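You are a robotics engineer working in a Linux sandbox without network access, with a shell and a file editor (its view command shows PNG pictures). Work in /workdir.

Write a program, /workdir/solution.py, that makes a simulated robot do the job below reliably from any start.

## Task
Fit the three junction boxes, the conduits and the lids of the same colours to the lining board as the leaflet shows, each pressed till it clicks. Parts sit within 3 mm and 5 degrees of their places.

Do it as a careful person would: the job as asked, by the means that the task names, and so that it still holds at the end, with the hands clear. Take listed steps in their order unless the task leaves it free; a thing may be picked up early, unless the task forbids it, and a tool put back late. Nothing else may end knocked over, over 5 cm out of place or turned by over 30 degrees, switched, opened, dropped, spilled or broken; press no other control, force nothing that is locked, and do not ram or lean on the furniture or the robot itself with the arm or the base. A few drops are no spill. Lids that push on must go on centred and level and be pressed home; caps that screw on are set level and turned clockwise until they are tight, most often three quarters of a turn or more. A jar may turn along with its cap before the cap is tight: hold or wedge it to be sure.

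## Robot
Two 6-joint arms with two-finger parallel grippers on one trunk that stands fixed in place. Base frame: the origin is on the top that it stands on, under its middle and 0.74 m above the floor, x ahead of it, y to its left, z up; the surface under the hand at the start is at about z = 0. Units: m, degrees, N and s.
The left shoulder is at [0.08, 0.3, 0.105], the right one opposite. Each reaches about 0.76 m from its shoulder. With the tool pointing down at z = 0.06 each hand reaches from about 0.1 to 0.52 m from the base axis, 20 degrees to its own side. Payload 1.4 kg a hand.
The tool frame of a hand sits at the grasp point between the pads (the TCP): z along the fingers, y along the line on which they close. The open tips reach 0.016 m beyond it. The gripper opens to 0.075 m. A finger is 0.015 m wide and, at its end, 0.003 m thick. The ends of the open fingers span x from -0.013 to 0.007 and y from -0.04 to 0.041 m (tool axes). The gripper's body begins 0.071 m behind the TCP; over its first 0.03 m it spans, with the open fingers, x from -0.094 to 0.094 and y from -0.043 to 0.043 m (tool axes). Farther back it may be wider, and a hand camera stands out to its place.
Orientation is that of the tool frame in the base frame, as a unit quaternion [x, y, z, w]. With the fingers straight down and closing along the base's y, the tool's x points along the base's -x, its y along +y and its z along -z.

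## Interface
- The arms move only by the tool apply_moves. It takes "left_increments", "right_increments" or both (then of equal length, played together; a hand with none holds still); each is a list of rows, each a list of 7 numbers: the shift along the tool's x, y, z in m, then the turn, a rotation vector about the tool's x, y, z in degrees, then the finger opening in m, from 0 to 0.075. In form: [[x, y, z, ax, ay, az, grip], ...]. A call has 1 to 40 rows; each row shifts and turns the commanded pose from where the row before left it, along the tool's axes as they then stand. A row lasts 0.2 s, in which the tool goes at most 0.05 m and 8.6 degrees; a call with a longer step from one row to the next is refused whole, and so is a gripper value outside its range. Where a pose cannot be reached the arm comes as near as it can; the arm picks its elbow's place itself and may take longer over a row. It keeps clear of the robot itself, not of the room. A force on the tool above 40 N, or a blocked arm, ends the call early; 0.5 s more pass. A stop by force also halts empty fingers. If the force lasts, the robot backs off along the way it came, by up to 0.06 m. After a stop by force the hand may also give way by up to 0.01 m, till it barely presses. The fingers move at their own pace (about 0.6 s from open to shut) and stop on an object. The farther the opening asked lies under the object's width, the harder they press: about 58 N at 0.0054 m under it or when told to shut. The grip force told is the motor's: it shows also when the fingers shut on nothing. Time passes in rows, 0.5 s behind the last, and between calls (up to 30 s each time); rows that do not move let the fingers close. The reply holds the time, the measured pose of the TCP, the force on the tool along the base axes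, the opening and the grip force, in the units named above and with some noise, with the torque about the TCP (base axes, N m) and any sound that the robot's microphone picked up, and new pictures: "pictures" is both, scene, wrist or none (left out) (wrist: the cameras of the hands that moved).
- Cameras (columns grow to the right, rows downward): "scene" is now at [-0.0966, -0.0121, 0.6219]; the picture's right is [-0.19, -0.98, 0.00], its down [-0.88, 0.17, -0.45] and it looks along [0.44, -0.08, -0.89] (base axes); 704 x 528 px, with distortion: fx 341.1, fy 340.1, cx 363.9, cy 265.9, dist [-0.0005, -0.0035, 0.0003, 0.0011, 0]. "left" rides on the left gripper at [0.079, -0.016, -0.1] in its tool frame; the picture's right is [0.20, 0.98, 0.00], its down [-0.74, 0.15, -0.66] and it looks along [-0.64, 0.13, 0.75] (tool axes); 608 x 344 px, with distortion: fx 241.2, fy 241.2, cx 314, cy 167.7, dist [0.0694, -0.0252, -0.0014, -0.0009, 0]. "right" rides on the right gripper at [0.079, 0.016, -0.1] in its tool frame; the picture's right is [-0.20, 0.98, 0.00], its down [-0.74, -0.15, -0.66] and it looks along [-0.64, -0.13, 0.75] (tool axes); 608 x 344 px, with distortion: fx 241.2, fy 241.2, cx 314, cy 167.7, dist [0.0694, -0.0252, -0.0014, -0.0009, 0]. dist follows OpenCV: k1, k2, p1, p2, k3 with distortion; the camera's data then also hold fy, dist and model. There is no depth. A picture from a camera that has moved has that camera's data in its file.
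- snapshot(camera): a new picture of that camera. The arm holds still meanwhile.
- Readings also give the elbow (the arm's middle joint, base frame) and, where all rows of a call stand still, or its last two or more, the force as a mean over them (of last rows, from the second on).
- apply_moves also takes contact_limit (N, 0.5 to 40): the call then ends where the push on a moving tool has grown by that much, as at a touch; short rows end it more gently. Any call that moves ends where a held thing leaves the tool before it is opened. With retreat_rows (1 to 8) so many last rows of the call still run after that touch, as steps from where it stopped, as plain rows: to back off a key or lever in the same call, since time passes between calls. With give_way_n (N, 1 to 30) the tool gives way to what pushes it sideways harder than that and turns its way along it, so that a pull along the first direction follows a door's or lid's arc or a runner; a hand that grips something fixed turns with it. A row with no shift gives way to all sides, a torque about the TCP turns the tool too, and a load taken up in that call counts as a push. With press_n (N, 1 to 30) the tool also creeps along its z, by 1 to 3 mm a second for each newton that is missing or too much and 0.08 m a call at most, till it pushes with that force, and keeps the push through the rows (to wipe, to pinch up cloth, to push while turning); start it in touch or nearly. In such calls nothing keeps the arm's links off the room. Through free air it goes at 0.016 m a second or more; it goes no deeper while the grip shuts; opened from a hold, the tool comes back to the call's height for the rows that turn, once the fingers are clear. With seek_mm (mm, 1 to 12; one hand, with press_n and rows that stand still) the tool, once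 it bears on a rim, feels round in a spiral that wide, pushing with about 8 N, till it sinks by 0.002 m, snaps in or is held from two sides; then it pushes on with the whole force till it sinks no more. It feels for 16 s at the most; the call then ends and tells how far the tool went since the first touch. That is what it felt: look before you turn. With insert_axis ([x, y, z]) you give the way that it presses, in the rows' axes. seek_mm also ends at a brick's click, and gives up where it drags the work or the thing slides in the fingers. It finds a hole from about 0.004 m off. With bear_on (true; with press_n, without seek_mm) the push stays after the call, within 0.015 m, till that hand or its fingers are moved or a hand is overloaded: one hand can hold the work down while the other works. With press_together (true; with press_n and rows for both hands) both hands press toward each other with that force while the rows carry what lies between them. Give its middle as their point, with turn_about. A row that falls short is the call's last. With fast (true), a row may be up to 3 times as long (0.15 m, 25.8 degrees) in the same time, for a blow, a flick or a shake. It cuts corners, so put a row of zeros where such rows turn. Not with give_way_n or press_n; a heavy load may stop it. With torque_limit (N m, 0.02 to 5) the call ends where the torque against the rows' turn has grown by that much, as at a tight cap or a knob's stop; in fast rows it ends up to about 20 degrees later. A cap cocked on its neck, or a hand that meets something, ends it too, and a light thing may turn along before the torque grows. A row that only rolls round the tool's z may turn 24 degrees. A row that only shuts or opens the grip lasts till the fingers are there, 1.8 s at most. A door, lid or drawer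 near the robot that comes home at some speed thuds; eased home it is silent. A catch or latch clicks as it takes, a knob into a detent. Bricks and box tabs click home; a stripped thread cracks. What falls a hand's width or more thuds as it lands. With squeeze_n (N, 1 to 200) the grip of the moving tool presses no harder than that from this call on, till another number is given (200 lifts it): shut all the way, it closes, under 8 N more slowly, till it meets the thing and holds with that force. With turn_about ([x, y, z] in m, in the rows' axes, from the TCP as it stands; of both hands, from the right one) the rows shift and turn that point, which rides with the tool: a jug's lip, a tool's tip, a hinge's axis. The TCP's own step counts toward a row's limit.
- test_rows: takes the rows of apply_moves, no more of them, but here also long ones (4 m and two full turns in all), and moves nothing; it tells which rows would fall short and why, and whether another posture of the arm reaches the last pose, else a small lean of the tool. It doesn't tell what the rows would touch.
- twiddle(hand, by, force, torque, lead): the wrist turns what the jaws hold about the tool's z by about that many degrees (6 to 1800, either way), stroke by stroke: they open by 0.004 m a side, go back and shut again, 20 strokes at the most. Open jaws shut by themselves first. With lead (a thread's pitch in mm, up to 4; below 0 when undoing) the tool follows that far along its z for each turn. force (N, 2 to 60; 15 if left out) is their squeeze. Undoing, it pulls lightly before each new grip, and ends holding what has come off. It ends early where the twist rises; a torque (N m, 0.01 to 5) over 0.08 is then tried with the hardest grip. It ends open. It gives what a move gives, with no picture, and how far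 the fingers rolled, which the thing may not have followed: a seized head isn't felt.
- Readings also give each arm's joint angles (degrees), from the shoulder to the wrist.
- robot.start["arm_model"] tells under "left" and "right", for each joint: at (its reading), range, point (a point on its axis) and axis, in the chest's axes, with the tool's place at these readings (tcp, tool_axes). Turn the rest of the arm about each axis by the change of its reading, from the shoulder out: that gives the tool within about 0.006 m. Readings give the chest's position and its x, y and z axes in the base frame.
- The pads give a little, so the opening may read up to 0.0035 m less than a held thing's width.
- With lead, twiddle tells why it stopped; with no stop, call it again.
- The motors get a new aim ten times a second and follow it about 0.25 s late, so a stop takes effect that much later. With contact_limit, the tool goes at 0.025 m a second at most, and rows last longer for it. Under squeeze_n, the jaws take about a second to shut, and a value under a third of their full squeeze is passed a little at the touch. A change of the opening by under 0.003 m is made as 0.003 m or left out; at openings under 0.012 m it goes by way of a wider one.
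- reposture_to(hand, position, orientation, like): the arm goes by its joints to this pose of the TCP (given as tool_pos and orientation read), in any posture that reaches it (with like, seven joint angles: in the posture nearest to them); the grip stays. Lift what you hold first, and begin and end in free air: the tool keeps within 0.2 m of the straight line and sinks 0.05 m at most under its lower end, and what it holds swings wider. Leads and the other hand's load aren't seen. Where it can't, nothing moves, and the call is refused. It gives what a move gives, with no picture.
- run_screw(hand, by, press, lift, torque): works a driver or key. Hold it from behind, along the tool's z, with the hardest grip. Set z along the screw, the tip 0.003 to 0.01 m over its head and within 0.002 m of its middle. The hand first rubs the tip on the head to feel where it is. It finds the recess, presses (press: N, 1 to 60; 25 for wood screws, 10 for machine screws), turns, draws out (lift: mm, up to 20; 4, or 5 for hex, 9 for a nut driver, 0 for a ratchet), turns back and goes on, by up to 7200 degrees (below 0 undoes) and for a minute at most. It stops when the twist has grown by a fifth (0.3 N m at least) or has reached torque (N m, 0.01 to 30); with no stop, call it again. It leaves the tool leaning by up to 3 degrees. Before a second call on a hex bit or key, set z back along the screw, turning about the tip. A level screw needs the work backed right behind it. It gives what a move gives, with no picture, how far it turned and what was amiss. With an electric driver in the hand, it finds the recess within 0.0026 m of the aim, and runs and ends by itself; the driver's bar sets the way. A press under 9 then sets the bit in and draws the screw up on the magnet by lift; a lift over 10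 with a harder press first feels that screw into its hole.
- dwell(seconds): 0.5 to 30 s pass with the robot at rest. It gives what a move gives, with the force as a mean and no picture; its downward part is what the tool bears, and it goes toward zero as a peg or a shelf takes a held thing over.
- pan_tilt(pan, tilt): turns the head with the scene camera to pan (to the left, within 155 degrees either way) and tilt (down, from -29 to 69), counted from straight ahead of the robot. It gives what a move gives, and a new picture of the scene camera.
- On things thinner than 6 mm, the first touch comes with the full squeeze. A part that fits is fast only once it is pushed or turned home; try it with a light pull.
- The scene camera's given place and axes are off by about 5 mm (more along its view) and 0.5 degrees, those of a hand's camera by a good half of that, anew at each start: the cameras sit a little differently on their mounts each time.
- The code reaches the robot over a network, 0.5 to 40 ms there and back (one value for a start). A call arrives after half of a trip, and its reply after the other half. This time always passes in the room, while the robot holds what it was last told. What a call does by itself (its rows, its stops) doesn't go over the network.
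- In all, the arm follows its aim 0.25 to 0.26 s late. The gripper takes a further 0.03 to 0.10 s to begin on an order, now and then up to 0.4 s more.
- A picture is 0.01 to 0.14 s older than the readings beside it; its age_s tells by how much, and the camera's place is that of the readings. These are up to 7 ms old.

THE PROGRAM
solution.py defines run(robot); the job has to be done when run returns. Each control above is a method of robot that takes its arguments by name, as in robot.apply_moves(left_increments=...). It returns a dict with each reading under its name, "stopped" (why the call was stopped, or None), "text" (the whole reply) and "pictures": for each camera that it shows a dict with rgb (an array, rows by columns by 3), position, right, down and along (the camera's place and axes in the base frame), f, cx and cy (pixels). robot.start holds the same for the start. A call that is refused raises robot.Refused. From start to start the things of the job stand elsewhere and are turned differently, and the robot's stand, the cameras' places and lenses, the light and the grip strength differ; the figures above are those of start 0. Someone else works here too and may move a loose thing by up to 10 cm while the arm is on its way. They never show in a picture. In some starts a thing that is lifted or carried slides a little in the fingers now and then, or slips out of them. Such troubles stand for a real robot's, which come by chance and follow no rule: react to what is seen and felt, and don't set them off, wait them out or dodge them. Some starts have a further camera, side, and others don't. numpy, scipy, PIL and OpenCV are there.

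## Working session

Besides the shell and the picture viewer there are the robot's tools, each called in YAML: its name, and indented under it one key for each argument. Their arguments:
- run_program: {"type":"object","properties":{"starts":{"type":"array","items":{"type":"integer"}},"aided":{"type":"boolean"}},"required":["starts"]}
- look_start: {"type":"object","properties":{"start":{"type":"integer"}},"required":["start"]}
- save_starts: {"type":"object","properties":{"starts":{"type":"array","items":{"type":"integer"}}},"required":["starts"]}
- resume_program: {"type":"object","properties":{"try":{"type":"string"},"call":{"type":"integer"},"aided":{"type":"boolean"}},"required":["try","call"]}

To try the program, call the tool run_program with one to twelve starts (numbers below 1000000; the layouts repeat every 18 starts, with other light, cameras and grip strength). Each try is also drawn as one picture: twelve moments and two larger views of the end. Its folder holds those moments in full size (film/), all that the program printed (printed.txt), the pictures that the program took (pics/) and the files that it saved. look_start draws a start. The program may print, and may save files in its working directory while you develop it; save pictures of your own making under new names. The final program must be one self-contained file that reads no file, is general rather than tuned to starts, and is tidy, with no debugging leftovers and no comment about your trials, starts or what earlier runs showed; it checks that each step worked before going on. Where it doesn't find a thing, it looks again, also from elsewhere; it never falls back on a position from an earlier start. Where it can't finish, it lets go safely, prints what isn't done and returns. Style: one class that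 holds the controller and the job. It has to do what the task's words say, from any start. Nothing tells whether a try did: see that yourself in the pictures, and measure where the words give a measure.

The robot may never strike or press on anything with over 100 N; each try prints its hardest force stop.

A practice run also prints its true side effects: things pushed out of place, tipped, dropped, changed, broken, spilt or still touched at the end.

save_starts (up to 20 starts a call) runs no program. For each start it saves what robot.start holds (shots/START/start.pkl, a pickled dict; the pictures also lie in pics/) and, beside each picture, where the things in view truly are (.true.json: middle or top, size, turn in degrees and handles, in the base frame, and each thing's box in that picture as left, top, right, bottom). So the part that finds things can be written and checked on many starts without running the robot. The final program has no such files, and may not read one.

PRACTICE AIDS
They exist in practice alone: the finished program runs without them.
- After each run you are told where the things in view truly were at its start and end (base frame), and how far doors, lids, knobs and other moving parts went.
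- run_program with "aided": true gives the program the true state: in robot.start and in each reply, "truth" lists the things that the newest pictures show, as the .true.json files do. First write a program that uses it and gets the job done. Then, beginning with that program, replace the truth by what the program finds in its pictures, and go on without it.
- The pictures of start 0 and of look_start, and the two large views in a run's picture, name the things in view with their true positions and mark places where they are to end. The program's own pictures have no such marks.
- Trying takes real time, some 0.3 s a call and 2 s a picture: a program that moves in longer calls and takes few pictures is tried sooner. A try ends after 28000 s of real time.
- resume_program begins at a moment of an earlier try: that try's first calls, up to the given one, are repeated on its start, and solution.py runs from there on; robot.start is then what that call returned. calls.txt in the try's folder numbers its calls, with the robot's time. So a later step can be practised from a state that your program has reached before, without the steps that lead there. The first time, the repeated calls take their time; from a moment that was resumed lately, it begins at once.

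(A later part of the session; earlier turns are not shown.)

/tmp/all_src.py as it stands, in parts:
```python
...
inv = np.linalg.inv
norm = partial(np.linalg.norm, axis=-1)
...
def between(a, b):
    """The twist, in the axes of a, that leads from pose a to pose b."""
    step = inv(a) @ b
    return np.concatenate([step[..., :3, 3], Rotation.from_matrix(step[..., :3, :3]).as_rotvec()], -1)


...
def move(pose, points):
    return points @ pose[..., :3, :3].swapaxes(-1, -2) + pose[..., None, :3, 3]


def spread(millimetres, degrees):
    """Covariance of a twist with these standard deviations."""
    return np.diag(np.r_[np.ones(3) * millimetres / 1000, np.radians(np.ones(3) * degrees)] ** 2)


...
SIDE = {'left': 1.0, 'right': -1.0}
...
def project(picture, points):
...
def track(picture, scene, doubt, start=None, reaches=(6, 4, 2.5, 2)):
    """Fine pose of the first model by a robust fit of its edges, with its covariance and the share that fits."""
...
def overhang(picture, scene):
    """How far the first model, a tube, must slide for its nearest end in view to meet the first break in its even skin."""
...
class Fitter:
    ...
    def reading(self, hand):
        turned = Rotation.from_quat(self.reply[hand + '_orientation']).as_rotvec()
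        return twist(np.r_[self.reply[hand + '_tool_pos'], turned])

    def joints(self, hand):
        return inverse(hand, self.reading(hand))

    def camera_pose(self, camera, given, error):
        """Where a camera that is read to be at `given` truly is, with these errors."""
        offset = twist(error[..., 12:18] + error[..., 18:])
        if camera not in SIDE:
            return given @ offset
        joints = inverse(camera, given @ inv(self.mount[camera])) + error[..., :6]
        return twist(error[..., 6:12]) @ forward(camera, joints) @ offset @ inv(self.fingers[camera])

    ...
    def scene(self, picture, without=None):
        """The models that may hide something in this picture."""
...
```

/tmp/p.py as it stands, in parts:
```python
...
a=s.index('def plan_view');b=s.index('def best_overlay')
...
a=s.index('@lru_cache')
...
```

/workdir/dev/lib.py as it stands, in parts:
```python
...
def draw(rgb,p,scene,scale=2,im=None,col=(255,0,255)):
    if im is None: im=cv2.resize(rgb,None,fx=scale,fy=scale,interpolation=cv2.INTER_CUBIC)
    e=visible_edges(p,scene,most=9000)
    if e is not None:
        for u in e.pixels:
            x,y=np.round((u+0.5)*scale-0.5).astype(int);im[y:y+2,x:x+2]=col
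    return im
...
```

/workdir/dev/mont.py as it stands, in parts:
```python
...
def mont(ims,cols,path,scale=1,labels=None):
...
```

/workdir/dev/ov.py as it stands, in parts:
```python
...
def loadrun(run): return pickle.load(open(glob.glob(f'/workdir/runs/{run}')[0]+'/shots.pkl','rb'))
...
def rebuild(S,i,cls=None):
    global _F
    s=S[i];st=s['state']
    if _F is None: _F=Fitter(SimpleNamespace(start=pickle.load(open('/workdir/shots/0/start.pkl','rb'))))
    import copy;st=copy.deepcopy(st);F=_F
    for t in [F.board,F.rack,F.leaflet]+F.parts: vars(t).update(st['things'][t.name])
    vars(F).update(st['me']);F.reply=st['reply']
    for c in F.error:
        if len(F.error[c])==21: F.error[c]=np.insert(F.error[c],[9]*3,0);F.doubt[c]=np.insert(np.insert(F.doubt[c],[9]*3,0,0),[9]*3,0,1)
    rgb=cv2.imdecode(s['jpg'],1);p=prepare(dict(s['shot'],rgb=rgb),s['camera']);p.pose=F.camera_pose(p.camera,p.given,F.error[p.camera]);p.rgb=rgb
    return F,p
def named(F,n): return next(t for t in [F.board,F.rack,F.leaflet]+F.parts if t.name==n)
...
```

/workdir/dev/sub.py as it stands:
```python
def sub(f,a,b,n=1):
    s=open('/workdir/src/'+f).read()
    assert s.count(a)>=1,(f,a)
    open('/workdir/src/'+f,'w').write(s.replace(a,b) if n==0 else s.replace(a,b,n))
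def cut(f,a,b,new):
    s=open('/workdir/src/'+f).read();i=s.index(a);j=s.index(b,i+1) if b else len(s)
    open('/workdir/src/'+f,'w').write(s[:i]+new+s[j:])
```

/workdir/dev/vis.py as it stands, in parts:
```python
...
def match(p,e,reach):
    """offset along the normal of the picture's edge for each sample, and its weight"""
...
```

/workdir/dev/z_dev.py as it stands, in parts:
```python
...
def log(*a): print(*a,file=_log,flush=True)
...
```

```bash
cd /workdir/dev && cp -r ../src /tmp/src_030 && python3 - <<'E'
from sub import *
sub('/workdir/dev/ov.py',"p.pose=F.camera_pose(p.camera,p.given,F.error[p.camera]);p.rgb=rgb","p.given=F.reading(p.camera)@F.mount[p.camera] if p.camera in SIDE else p.given;p.pose=F.camera_pose(p.camera,p.given,F.error[p.camera]);p.rgb=rgb")
E
time OMP_NUM_THREADS=1 python3 t61.py | sed 's/  */ /g' | grep -v "medium\|long"
```

```text
box 50 rms [0.8 0.7 1.1] max [2.9 2.2 2.9] mean [-0. 0.1 0.9]
box 50 rms [0.8 0.7 1.1] max [2.9 2.2 2.9] mean [-0. 0.1 0.9]
conduit 57 rms [2.5 0.7 1.3] max [5.4 1.7 3. ] mean [-1.7 -0.1 -0.9]
conduit 57 rms [2.5 0.8 1.2] max [5.5 1.7 2.9] mean [-1.7 -0.1 -0.8]
lid 50 rms [0.9 1.2 0.7] max [2.9 3.2 1.8] mean [-0.3 -0.3 0.1]
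lid 50 rms [0.9 1.2 0.8] max [3. 3. 1.8] mean [-0.2 -0.3 0.2]
029_start39 61 orange lid [ 1.8 -1.2 0.6] [ 1.9 -1.1 0.6] 1
029_start41 18 blue box [2.9 2.1 0.5] [2.9 2.1 0.5] 0
030_start44 52 orange lid [-0.8 -3.1 -1.8] [-0.7 -3. -1.7] 1
030_start44 57 blue lid [-0.4 -2.9 0.3] [-0.1 -2.8 0.7] 2
030_start44 62 green lid [-1.6 -1.5 -0.2] [-1.6 -1.5 -0.2] 1
030_start46 56 blue lid [-2.9 -1.4 -0.3] [-3. -1.3 -0.3] 1
030_start47 12 orange box [ 1.6 -2.2 1.1] [ 1.6 -2.2 1.1] 0
030_start48 62 blue lid [-0.4 -3.2 1.2] [-0.3 -3. 1.5] 2
030_start50 67 orange lid [-0.2 -2.3 -1.2] [-0.1 -2.2 -1.2] 1
030_start51 29 short conduit [ 2.4 -0.4 -0.5] [ 2.5 -0.4 -0.3] 2Traceback (most recent call last):
  File "<stdin>", line 2, in <module>
  File "/workdir/dev/sub.py", line 2, in sub
    s=open('/workdir/src/'+f).read()
      ~~~~^^^^^^^^^^^^^^^^^^^
FileNotFoundError: [Errno 2] No such file or directory: '/workdir/src//workdir/dev/ov.py'

real	2m17.990s
user	4m25.119s
sys	0m4.124s
```

```bash
cd /workdir/dev && cat sub.py; python3 - <<'E'
from sub import *
sub('../dev/ov.py',"p.pose=F.camera_pose(p.camera,p.given,F.error[p.camera]);p.rgb=rgb","p.given=F.reading(p.camera)@F.mount[p.camera] if p.camera in SIDE else p.given;p.pose=F.camera_pose(p.camera,p.given,F.error[p.camera]);p.rgb=rgb")
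E
time OMP_NUM_THREADS=1 python3 t61.py | sed 's/  */ /g' | grep -v "medium\|long"
```

```text
def sub(f,a,b,n=1):
    s=open('/workdir/src/'+f).read()
    assert s.count(a)>=1,(f,a)
    open('/workdir/src/'+f,'w').write(s.replace(a,b) if n==0 else s.replace(a,b,n))
def cut(f,a,b,new):
    s=open('/workdir/src/'+f).read();i=s.index(a);j=s.index(b,i+1) if b else len(s)
    open('/workdir/src/'+f,'w').write(s[:i]+new+s[j:])
box 50 rms [0.5 0.4 1.1] max [1.5 1. 2.6] mean [-0.1 0. 0.9]
box 50 rms [0.5 0.4 1.1] max [1.5 1. 2.6] mean [-0.1 0. 0.9]
conduit 57 rms [2.5 0.5 1.3] max [5.2 1.5 2.9] mean [-1.7 -0.1 -0.9]
conduit 57 rms [2.5 0.5 1.2] max [5.2 1.2 2.6] mean [-1.7 -0.1 -0.8]
lid 50 rms [0.7 0.9 0.7] max [1.7 2.8 1.6] mean [-0.4 -0.3 -0. ]
lid 50 rms [0.6 0.8 0.7] max [1.7 2.3 1.7] mean [-0.3 -0.2 0.1]
030_start44 52 orange lid [-0.5 -2.8 -1.6] [-0.6 -2.3 -1.2] 1
030_start48 62 blue lid [-0.6 -2.1 1.2] [-0.5 -1.9 1.5] 2
030_start51 29 short conduit [ 2.3 -0.4 -0.7] [ 2.4 -0.4 -0.6] 2
real	2m14.834s
user	4m20.003s
sys	0m4.489s
```

```bash
cd /workdir/dev && cat > t67.py <<'E'
import glob,re,numpy as np
rows=[]
for d in sorted(glob.glob('/workdir/runs/02[5-9]_*')+glob.glob('/workdir/runs/030_*')):
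    L=open(d+'/log.txt').read().split('\n')
    for i,l in enumerate(L):
        m=re.match(r'\s+pic(\d+) #\d+ sight (\w+ (?:box|lid|conduit)) True fit ([\d. ]+) (\d+) moved \[(.*?)\] cam \[(.*?)\]',l)
        if not m: continue
        kind='vantage' if 'vantage' in L[i-1] or 'fingers fit' in L[i-1] else 'hover' if L[i-1].startswith(' plan') else 'check' if 'CHECK' in L[i+1] else 'head'
        rows.append((d[-11:],int(m[1]),m[2],kind,np.array(m[3].split(),float),np.array(m[5].split(),float),np.array(m[6].split(),float)))
for kind in('vantage','hover','check'):
    r=[x for x in rows if x[3]==kind and 'box' in x[2]]
    lead=np.array([x[4][0]-x[4][1:].max() for x in r]);best=np.array([np.sort(x[4])[-1]-np.sort(x[4])[-2] for x in r])
    print(kind,len(r),'flips',[(x[0],x[1],x[4].tolist()) for x in r if abs(x[5][5])>45],'margin pct',np.percentile(best,[1,5,10,25,50]).round(2))
for kind in('vantage','hover'):
  for k in('box','lid','conduit'):
    r=[x for x in rows if x[3]==kind and k in x[2]];d=np.array([np.hypot(*x[5][:2]) for x in r]);c=np.array([np.linalg.norm(x[6][:3]) for x in r])
    print(kind,k,len(r),'moved pct',np.percentile(d,[50,90,97]).round(1),np.sort(d)[-6:].round(0),'cam',np.sort(c)[-4:].round(1),'yaw',np.sort([abs((x[5][5]+45)%90-45) for x in r])[-4:].round(0),'fit',np.sort([x[4].max() for x in r])[:5])
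E
python3 t67.py
```

```text
vantage 153 flips [('026_start25', 14, [0.79, 0.7, 0.81, 0.91]), ('026_start25', 22, [0.77, 0.89, 0.77, 0.65]), ('026_start26', 6, [0.76, 0.74, 0.91, 0.79]), ('026_start28', 17, [0.8, 0.92, 0.77, 0.63]), ('030_start46', 17, [0.75, 0.92, 0.76, 0.58]), ('030_start50', 14, [0.67, 0.66, 0.65, 0.81]), ('030_start51', 19, [0.7, 0.83, 0.69, 0.57]), ('030_start53', 31, [0.82, 0.69, 0.82, 0.94])] margin pct [0.05 0.07 0.09 0.11 0.13]
hover 143 flips [('030_start50', 7, [0.84, 0.82, 0.76, 0.88])] margin pct [0.03 0.06 0.08 0.1  0.13]
check 88 flips [] margin pct [0.03 0.05 0.07 0.1  0.12]
vantage box 153 moved pct [ 3.6  8.1 10.5] [10. 11. 11. 11. 20. 53.] cam [ 6.4  6.5  6.9 12.3] yaw [6. 6. 7. 7.] fit [0.7  0.74 0.75 0.77 0.78]
vantage lid 92 moved pct [ 4.   8.7 10. ] [ 9.  9. 10. 11. 11. 13.] cam [1.8 1.9 2.1 2.4] yaw [4. 4. 5. 6.] fit [0.53 0.55 0.72 0.76 0.76]
vantage conduit 92 moved pct [ 6.5 10.7 14.3] [12. 14. 14. 15. 15. 23.] cam [2.4 2.5 3.  3.1] yaw [6. 6. 7. 7.] fit [0.53 0.6  0.6  0.7  0.71]
hover box 143 moved pct [1.  2.9 3.7] [ 4.  4.  4.  5. 32. 62.] cam [2.6 3.1 3.9 9.4] yaw [1. 1. 1. 1.] fit [0.57 0.6  0.73 0.73 0.74]
hover lid 87 moved pct [1.  2.3 2.9] [3. 3. 3. 3. 4. 5.] cam [1.5 1.6 1.6 2. ] yaw [1. 1. 1. 1.] fit [0.51 0.58 0.64 0.65 0.65]
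hover conduit 90 moved pct [0.7 1.5 1.9] [2. 2. 2. 2. 2. 2.] cam [3.  3.  4.6 5.5] yaw [1. 2. 2. 2.] fit [0.52 0.53 0.57 0.58 0.59]
```

```bash
cd /workdir/dev && cat > t68.py <<'E'
from ov import *
import multiprocessing as mp
def surprise(F,p,t):
    camera=p.camera;error,doubt=F.error[camera],F.doubt[camera];pose0=t.pose
    expected=inv(F.camera_pose(camera,p.given,error+np.r_[np.zeros((1,24)),1e-5*np.eye(24)]))@t.pose
    slopes=between(expected[0],expected[1:]).T/1e-5;total=slopes@doubt@slopes.T+t.doubt
    return expected[0],total
def one(run):
    S=loadrun(run);res=[]
    for i,s in enumerate(S):
        if s['camera']=='scene': continue
        F,p=rebuild(S,i)
        if any(n[0]=='fingers' for n in s['notes']): continue
        for name,T,ok in s['notes'][:1] if not any(t.holder for t in F.parts) else s['notes'][1:2]:
            t=named(F,name)
            if not ok or t.pose is None or T is None: continue
            e,total=surprise(F,p,t)
            m=min((between(e,T@inv(g)) for g in getattr(t,'guesses',[np.eye(4)])),key=lambda m:norm(m[3:]))
            res.append((run,i,name,m@inv(total)@m,m*[1000,1000,1000,57.3,57.3,57.3]))
    return res
if __name__=='__main__':
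    runs=[os.path.basename(d) for d in sorted(glob.glob('/workdir/runs/029_*')+glob.glob('/workdir/runs/030_*'))]
    R=sum(mp.Pool(2).map(one,runs,1),[]);np.set_printoptions(precision=1)
    for k in('board','box','lid','conduit'):
        r=sorted([x for x in R if k in x[2]],key=lambda x:x[3]);print(k,len(r),np.percentile([x[3] for x in r],[50,90,99]))
        for x in r[-4:]: print('  ',x[0],x[1],x[2],'%.0f'%x[3],x[4])
E
time OMP_NUM_THREADS=1 python3 t68.py | sed 's/  */ /g'
```

```text
board 611 [ 1.3 5. 13.2]
 030_start45 64 board 15 [-0.6 2. 0.5 -0. 0.1 0.1]
 030_start47 69 board 19 [-1.5 -1.5 -1. -0. -0.1 -0. ]
 029_start41 19 board 22 [-2.3 -2.9 0.1 -0. -0. -0.1]
 030_start46 56 board 35 [ 3.2 0.9 0.1 -0.2 -0. -0.1]
box 167 [ 0.5 2. 11.1]
 030_start47 19 blue box 5 [-0.8 -7.5 5.1 -0.3 -0.3 -2. ]
 030_start47 14 blue box 7 [ 10.6 -19.8 1.7 -0.2 -0.1 -4.1]
 030_start47 15 blue box 19 [ 28.3 -22.6 1.8 -0.2 -0.1 0.1]
 030_start42 13 orange box 69 [58.4 41.2 0.8 0.2 -0.3 -0.5]
lid 107 [0.3 1.3 2.3]
 030_start49 56 blue lid 2 [-11.4 -2.1 -1.1 -0. 0. -0.5]
 030_start49 62 green lid 2 [-9.6 -7.3 -0.7 -0.1 0. -1.1]
 029_start32 64 orange lid 2 [11. 1.7 1.6 0. -0.3 -1.2]
 030_start52 56 green lid 2 [-9.5 4. -1.5 0.2 0. -2.1]
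conduit 110 [0.5 1.8 4.5]
 029_start32 43 short conduit 3 [ 7.7 7.6 -0. 0.3 0. 5. ]
 030_start50 57 long conduit 3 [-12.5 1. 3.2 -0.1 0.1 0.5]
 030_start46 31 short conduit 5 [-14.2 4.9 0.6 -0.1 -0.2 -7. ]
 029_start32 30 short conduit 8 [23.2 -2. -0.3 0.3 -0.1 5.5]
real	0m13.231s
user	0m24.475s
sys	0m0.292s
```

```bash
cd /workdir/dev && cat > t69.py <<'E'
from ov import *
ims=[]
for run in sorted(glob.glob('/workdir/runs/029_*')+glob.glob('/workdir/runs/030_*')):
    S=loadrun(os.path.basename(run))
    for i,s in enumerate(S):
        if s['camera']=='scene' or [n[0] for n in s['notes']] not in (['short conduit'],['medium conduit']) or not s['notes'][0][2]: continue
        F,p=rebuild(S,i);t=named(F,s['notes'][0][0])
        if t.holder: continue
        T=s['notes'][0][1];others=F.scene(p,t);eye=inv(T)[:3,3];side=np.sign(eye[0])
        d=overhang(p,[(t.model,T)]+others)
        if 'short' in t.name:
            r=track(p,[(t.model,T)]+others,spread((5,1,1),1))
            print(run[-2:],i,'eye-end %.0f h %.0f'%(1000*(abs(eye[0])-t.length/2),1000*np.hypot(eye[1],eye[2])),'track %.1f'%(1000*side*(inv(T)@r.pose)[0,3]),'sd %.1f'%(1000*r.doubt[0,0]**.5),'overhang',d is not None and '%.1f'%(1000*side*d),end=' | ' if S[i+1]['notes'][0][0]==t.name and not S[i+1]['state']['things'][t.name]['holder'] else '\n')
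        elif abs(eye[0])>t.length/2-0.04 and not S[i+1]['state']['things'][t.name]['holder'] and len(ims)<12:
            u=project(p,move(T,np.array([side*t.length/2,0,0])))[0].astype(int);x,y=np.clip(u,[30,30],[577,313])
            im=draw(p.rgb,p,[(t.model,T)]+others,5);ims.append(im[5*y-150:5*y+150,5*x-150:5*x+150])
mont(ims,4,'/workdir/view/a.png',1,list(range(len(ims))))
E
OMP_NUM_THREADS=1 python3 t69.py | sed 's/  */ /g'
```

```text
32 30 eye-end -9 h 177 track 0.3 sd 1.4 overhang -2.9 | 32 43 eye-end 1 h 199 track -0.1 sd 1.2 overhang -0.1 | 32 44 eye-end -10 h 159 track -0.0 sd 1.2 overhang -0.4
32 46 eye-end 2 h 175 track -0.3 sd 1.0 overhang -0.1 | 32 47 eye-end 42 h 138 track -0.5 sd 0.6 overhang 0.4
34 29 eye-end 7 h 181 track -0.9 sd 0.5 overhang -0.1 | 34 30 eye-end 50 h 144 track 0.2 sd 0.8 overhang 3.4
35 37 eye-end -30 h 174 track -0.0 sd 0.8 overhang 0.1 | 35 38 eye-end 34 h 175 track 0.1 sd 0.6 overhang -0.1 | 35 39 eye-end 66 h 96 track 0.0 sd 1.0 overhang 0.1
39 33 eye-end 22 h 168 track 0.6 sd 0.5 overhang 0.4 | 39 34 eye-end -6 h 151 track 0.1 sd 1.2 overhang 0.1
39 40 eye-end 64 h 163 track -0.2 sd 0.8 overhang -0.1 | 39 41 eye-end 55 h 122 track 0.1 sd 0.6 overhang 0.9
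40 31 eye-end 20 h 180 track 0.1 sd 0.5 overhang -0.1 | 40 32 eye-end 55 h 119 track 0.2 sd 0.6 overhang 1.4
41 28 eye-end 37 h 169 track 0.3 sd 0.6 overhang -0.1 | 41 29 eye-end 73 h 125 track 0.0 sd 1.0 overhang -0.1
41 31 eye-end 35 h 165 track 0.4 sd 0.6 overhang -0.1 | 41 32 eye-end 40 h 138 track 0.1 sd 0.6 overhang -0.1
43 28 eye-end 101 h 130 track 0.3 sd 1.3 overhang -0.1 | 43 29 eye-end 68 h 112 track 0.1 sd 1.0 overhang 0.9
44 31 eye-end 39 h 169 track 0.2 sd 0.6 overhang -0.1 | 44 32 eye-end 44 h 140 track 1.3 sd 0.5 overhang 2.9
45 30 eye-end -47 h 189 track 0.1 sd 0.4 overhang 0.4 | 45 31 eye-end -3 h 162 track -0.0 sd 0.4 overhang -0.6
45 33 eye-end 23 h 180 track 0.1 sd 0.5 overhang -0.1 | 45 34 eye-end 38 h 144 track 0.0 sd 0.6 overhang -0.6
46 31 eye-end -0 h 184 track 0.1 sd 0.4 overhang -0.1 | 46 32 eye-end 49 h 139 track -0.0 sd 0.8 overhang -0.1
47 37 eye-end -1 h 183 track 0.1 sd 0.4 overhang -0.1 | 47 38 eye-end 56 h 127 track -0.1 sd 0.7 overhang 0.9
48 37 eye-end 36 h 169 track -0.1 sd 0.7 overhang -0.1 | 48 38 eye-end 43 h 135 track 0.4 sd 0.5 overhang 1.9
49 30 eye-end 79 h 158 track 0.2 sd 1.0 overhang 0.4 | 49 31 eye-end 52 h 125 track 0.1 sd 0.8 overhang 1.4
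50 33 eye-end 38 h 169 track 0.0 sd 0.5 overhang -0.1 | 50 34 eye-end 46 h 138 track -0.2 sd 0.7 overhang 4.4
51 25 eye-end 66 h 157 track 0.4 sd 0.8 overhang -0.1 | 51 26 eye-end 51 h 141 track 0.1 sd 0.7 overhang -0.1
52 28 eye-end 40 h 170 track 0.2 sd 0.6 overhang -0.1 | 52 29 eye-end 43 h 135 track 0.0 sd 0.6 overhang 0.9
```

View /workdir/view/a.png

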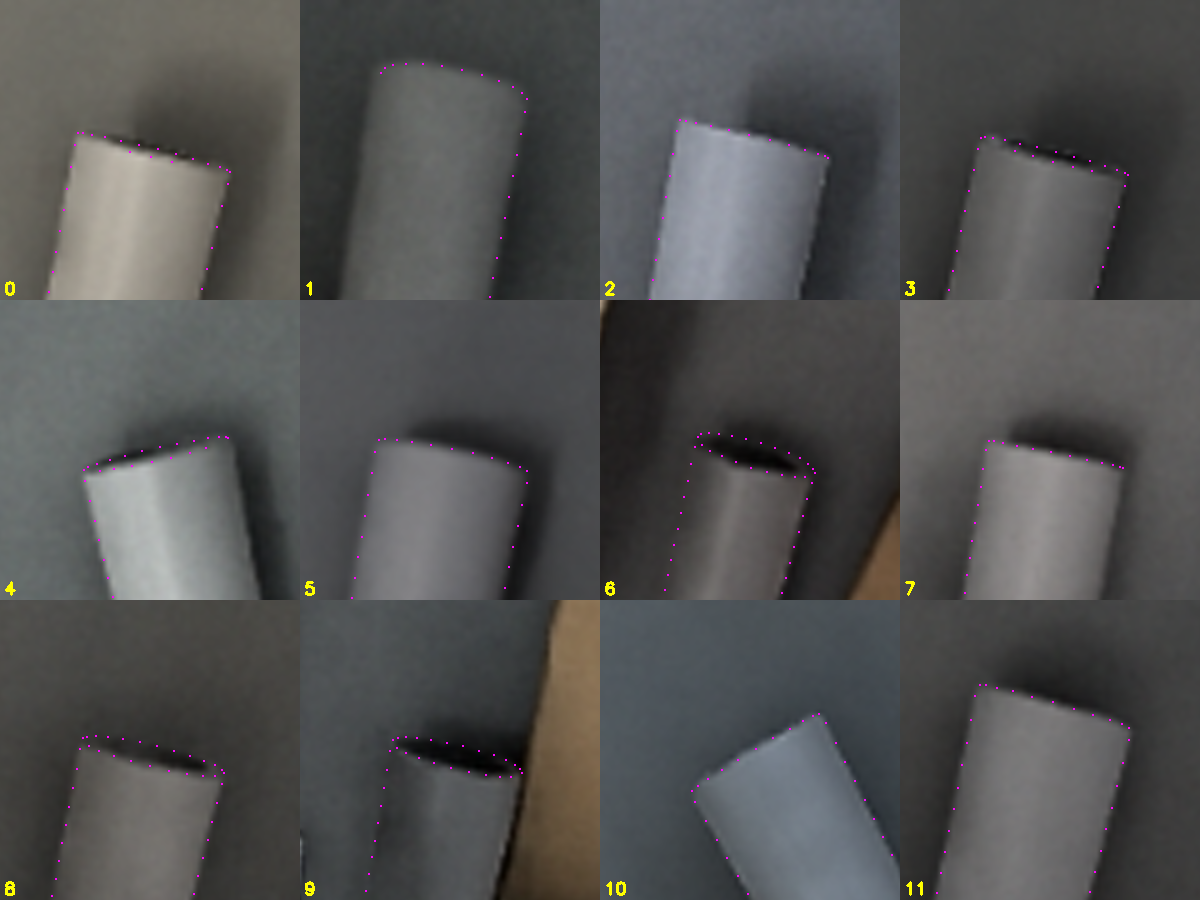

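```bash
cd /workdir/dev && cat > t70.py <<'E'
from ov import *
import multiprocessing as mp
def one(run):
    S=loadrun(run);res=[]
    for i,s in enumerate(S[:-1]):
        a,b=S[i-1],s
        if s['camera']=='scene' or len(s['notes'])!=1 or a['camera']!=s['camera'] or len(a['notes'])!=1 or a['notes'][0][0]!=s['notes'][0][0]: continue
        name=s['notes'][0][0]
        if name=='board' or 'medium' in name or 'long' in name or not(a['notes'][0][2] and s['notes'][0][2]) or s['state']['things'][name]['holder']: continue
        out=[]
        for k in(i-1,i):
            F,p=rebuild(S,k);t=named(F,name);h=p.camera
            e=S[i]['state']['me']['error'][h].copy();e[18:]=0;F.fingers=S[i]['state']['me']['fingers']
            cam=F.camera_pose(h,p.given,e);T=S[k]['notes'][0][1];mid=t.model.corners.mean(0)*(0,0,1)
            out.append((move(cam@T,mid)[0],F.joints(h),F.reading(h)))
        d=(out[1][0]-out[0][0])*1000;R=out[1][2][:3,:3];fx=R[:,0]*(1,1,0);fx/=norm(fx)
        rel=np.degrees(between(out[1][2],out[0][2])[3:])
        if norm(d)<8: res.append((name,h,d@fx,d@np.cross([0,0,1],fx),d[2],rel,out[0][1],out[1][1],run))
    return res
if __name__=='__main__':
    runs=[os.path.basename(d) for d in sorted(glob.glob('/workdir/runs/02[679]_*')+glob.glob('/workdir/runs/030_*'))]
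    R=sum(mp.Pool(2).map(one,runs,1),[]);pickle.dump(R,open('/tmp/t70.pkl','wb'));np.set_printoptions(precision=2)
    for k in('box','lid','short'):
      for h in SIDE:
        r=[x for x in R if k in x[0] and x[1]==h];D=np.array([x[2:5] for x in r]);print(k,h,len(r),D.mean(0),D.std(0),np.mean([x[5] for x in r],0))
    D=np.array([x[2:5] for x in R]);ry_=np.array([x[5][1] for x in R])
    for lo in range(-35,35,10):
        m=(ry_>lo)&(ry_<=lo+10)
        if m.sum()>2: print(lo,m.sum(),D[m].mean(0),D[m].std(0))
E
time OMP_NUM_THREADS=1 python3 t70.py | sed 's/  */ /g'
```

```text
box left 25 [ 0.02 -0.19 -0.38] [0.91 0.82 0.41] [ 0.38 0.77 -3.17]
box right 102 [-0.83 -0.18 -0.34] [1.29 1.19 0.74] [-0.85 7.51 4.53]
lid left 8 [-0.22 0.32 0.33] [0.5 1.16 0.47] [ -0.81 2.25 -10.95]
lid right 74 [-0.72 0.01 0.13] [1.24 1.22 0.97] [0.21 6.03 5.76]
short left 24 [-1.23 -0.59 0.71] [1.67 1.09 0.78] [ 0.66 12.74 -1.12]
short right 6 [-0.58 -0.1 0.8 ] [0.62 1.04 0.91] [ -1.82 11.99 -13.21]
-15 16 [-0.44 -1.17 -0.44] [1.55 1.74 1.1 ]
-5 89 [-0.11 0.05 0.08] [0.91 1.08 0.66]
5 79 [-0.97 -0.16 0.04] [0.94 1.04 0.84]
15 40 [-1.36 -0.19 -0.07] [1.53 1.13 1.14]
25 13 [-2.23 -0.1 -0.71] [1. 0.95 0.78]
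real	0m7.188s
user	0m13.233s
sys	0m0.536s
```

```bash
cd /workdir/dev && cat > t71.py <<'E'
# regress the change between two views of one standing part, and the board's posture term, on gravity flex of each joint
from ov import *
import multiprocessing as mp
def flex(q):
    _,s,e,p,r,_=np.radians(q);lean=np.pi-s-e-p;Z=np.zeros((7,6))
    Z[0,3]=np.sin(lean);Z[1,4]=np.sin(r);Z[2,1]=np.sin(s);Z[3,1]=np.sin(s+e);Z[4,2]=np.sin(s+e);Z[5,3]=np.cos(lean)*np.cos(np.radians(q[5]));Z[6,4]=np.sin(np.radians(q[5]))
    return Z
def one(run):
    S=loadrun(run);res=[]
    for i,s in enumerate(S[:-1]):
        a=S[i-1]
        if s['camera']=='scene' or len(s['notes'])!=1 or a['camera']!=s['camera'] or len(a['notes'])!=1 or a['notes'][0][0]!=s['notes'][0][0]: continue
        name=s['notes'][0][0]
        if name=='board' or 'medium' in name or 'long' in name or not(a['notes'][0][2] and s['notes'][0][2]) or s['state']['things'][name]['holder']: continue
        out=[]
        for k in(i-1,i):
            F,p=rebuild(S,k);t=named(F,name);h=p.camera
            e=S[i]['state']['me']['error'][h].copy();e[18:]=0;F.fingers=S[i]['state']['me']['fingers']
            E=np.tile(e,(9,1));E[1:8,:6]+=flex(F.joints(h));E[8,14]+=0.001
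            T=S[k]['notes'][0][1];mid=t.model.corners.mean(0)*(0,0,1)
            out.append(move(F.camera_pose(h,p.given,E)@T,mid)[:,0]*1000)
        d=out[1]-out[0]
        if norm(d[0])<8: res.append((d[0],(d[1:]-d[0]).T))
    return res
if __name__=='__main__':
    runs=[os.path.basename(d) for d in sorted(glob.glob('/workdir/runs/02[679]_*')+glob.glob('/workdir/runs/030_*'))]
    R=sum(mp.Pool(2).map(one,runs,1),[]);np.set_printoptions(precision=2)
    y=np.concatenate([r[0] for r in R]);A=np.vstack([r[1] for r in R]);print(len(R),'rms',y.std())
    for cols in([0],[0,1],[7],[0,1,7],[0,1,2,3,4],[0,1,5,6],list(range(8))):
        c=np.linalg.lstsq(A[:,cols],-y,rcond=None)[0];res=y+A[:,cols]@c;print(cols,c,'sd',res.std()*np.sqrt(np.diag(inv(A[:,cols].T@A[:,cols]))),'rms %.3f'%res.std())
E
time OMP_NUM_THREADS=1 python3 t71.py | sed 's/  */ /g'
```

```text
239 rms 1.171459219518149
[0] [1.23] sd [0.08] rms 1.037
[0, 1] [ 1.28 -0.75] sd [0.08 0.09] rms 0.990
[7] [-4.8] sd [0.29] rms 1.018
[0, 1, 7] [ 0.35 0.51 -5.17] sd [0.24 0.32 1.24] rms 0.985
[0, 1, 2, 3, 4] [ 1.42 -0.69 0.51 -0.49 0.1 ] sd [0.09 0.13 0.19 0.37 0.16] rms 0.978
[0, 1, 5, 6] [ 1.18 -0.82 0.15 -0.25] sd [0.07 0.09 0.04 0.03] rms 0.945
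[0, 1, 2, 3, 4, 5, 6, 7] [ 0.69 0.27 -0.09 0.16 -0.63 0.23 -0.31 -2.32] sd [0.22 0.31 0.2 0.36 0.18 0.04 0.04 1.28] rms 0.913
real	0m7.157s
user	0m13.342s
sys	0m0.367s
```

```bash
cd /workdir/dev && cat > t72.py <<'E'
import glob,re,numpy as np,sys
out={}
for d in sorted(sum([glob.glob('/workdir/runs/%s_*'%a) for a in sys.argv[1:]],[])):
    name=None;cur=None
    for l in open(d+'/log.txt'):
        m=re.match(r' plan \w+ (\w+)',l)
        if m: name=m[1]
        m=re.match(r'\s+#\d+ bear (-?\d+) \w+ (CLICK)? ?\[(.*?)\]',l)
        if m:
            if m[1]=='3': cur=dict(run=d[-11:],z=[],click=False);out.setdefault(name,[]).append(cur)
            if not cur['click']: cur['z'].append(float(m[3].split()[2]))
            cur['click']|=bool(m[2])
for k,v in out.items():
    ok=[c for c in v if c['click']];print(k,len(ok),'ok',len(v)-len(ok),'failed')
    for j in range(6):
        z=[c['z'][j] for c in ok if len(c['z'])>j+1]
        if z: print('  step',j,len(z),np.percentile(z,[0,10,50,90,97,100]).round(1))
    for c in v:
        if not c['click']: print('  F',c['run'],c['z'])
E
python3 t72.py 027 029 030
```

```text
box 66 ok 1 failed
  step 0 66 [0.  2.  5.4 7.4 8.  8.9]
  step 1 66 [-1.2 -0.4  1.   1.8  2.1  2.2]
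  step 2 66 [-2.1 -1.   0.4  1.3  1.6  2. ]
  step 3 65 [-3.7 -2.  -0.3  1.1  1.4  2.2]
  step 4 57 [-5.3 -2.8 -0.6  1.   1.2  1.9]
  step 5 24 [-4.3 -3.1 -1.7  0.5  0.9  1.1]
  F 027_start34 [6.8, 1.5, 1.1, 0.8, 0.5, -1.7, -3.8, -5.0, 7.9]
conduit 63 ok 11 failed
  step 0 58 [ 3.7  6.8 10.1 12.8 13.5 14. ]
  step 1 20 [-0.9 -0.2  1.   3.   3.4  3.5]
  step 2 8 [-1.  -0.9 -0.2  0.8  1.9  2.4]
  step 3 4 [-1.4 -1.3 -0.7  1.1  1.5  1.7]
  step 4 1 [0.9 0.9 0.9 0.9 0.9 0.9]
  step 5 1 [-0.1 -0.1 -0.1 -0.1 -0.1 -0.1]
  F 027_start32 [9.7, 3.0, 6.4]
  F 027_start32 [22.4, 14.4]
  F 029_start34 [15.7, 9.6, 9.0]
  F 029_start40 [15.0, 9.9, 8.1]
  F 030_start43 [13.9, 8.4, 8.0]
  F 030_start43 [12.8, 7.9, 7.5]
  F 030_start43 [12.4, 7.9, 7.4]
  F 030_start49 [12.8, 8.5, 8.1]
  F 030_start50 [14.7, 8.1, 7.9]
  F 030_start50 [14.1, 7.5, 7.0]
  F 030_start50 [15.4, 7.1, 6.7]
lid 63 ok 2 failed
  step 0 62 [-0.4  0.   1.1  1.7  2.4  2.9]
  step 1 62 [-1.5 -0.7  0.7  1.5  1.7  2.4]
  step 2 50 [-2.3 -1.2  0.   1.   1.4  1.7]
  step 3 13 [-3.3 -2.5 -0.9 -0.2 -0.1 -0.1]
  F 030_start46 [5.3, 5.4, 4.1, 3.5, 3.0, 1.6, -2.4, -2.9, -3.6, -4.4, 11.8]
  F 030_start48 [4.8, 4.8, 4.4, 4.0, 3.5, 2.2, -1.1, -1.9, -4.1, -5.1, 8.6]
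```

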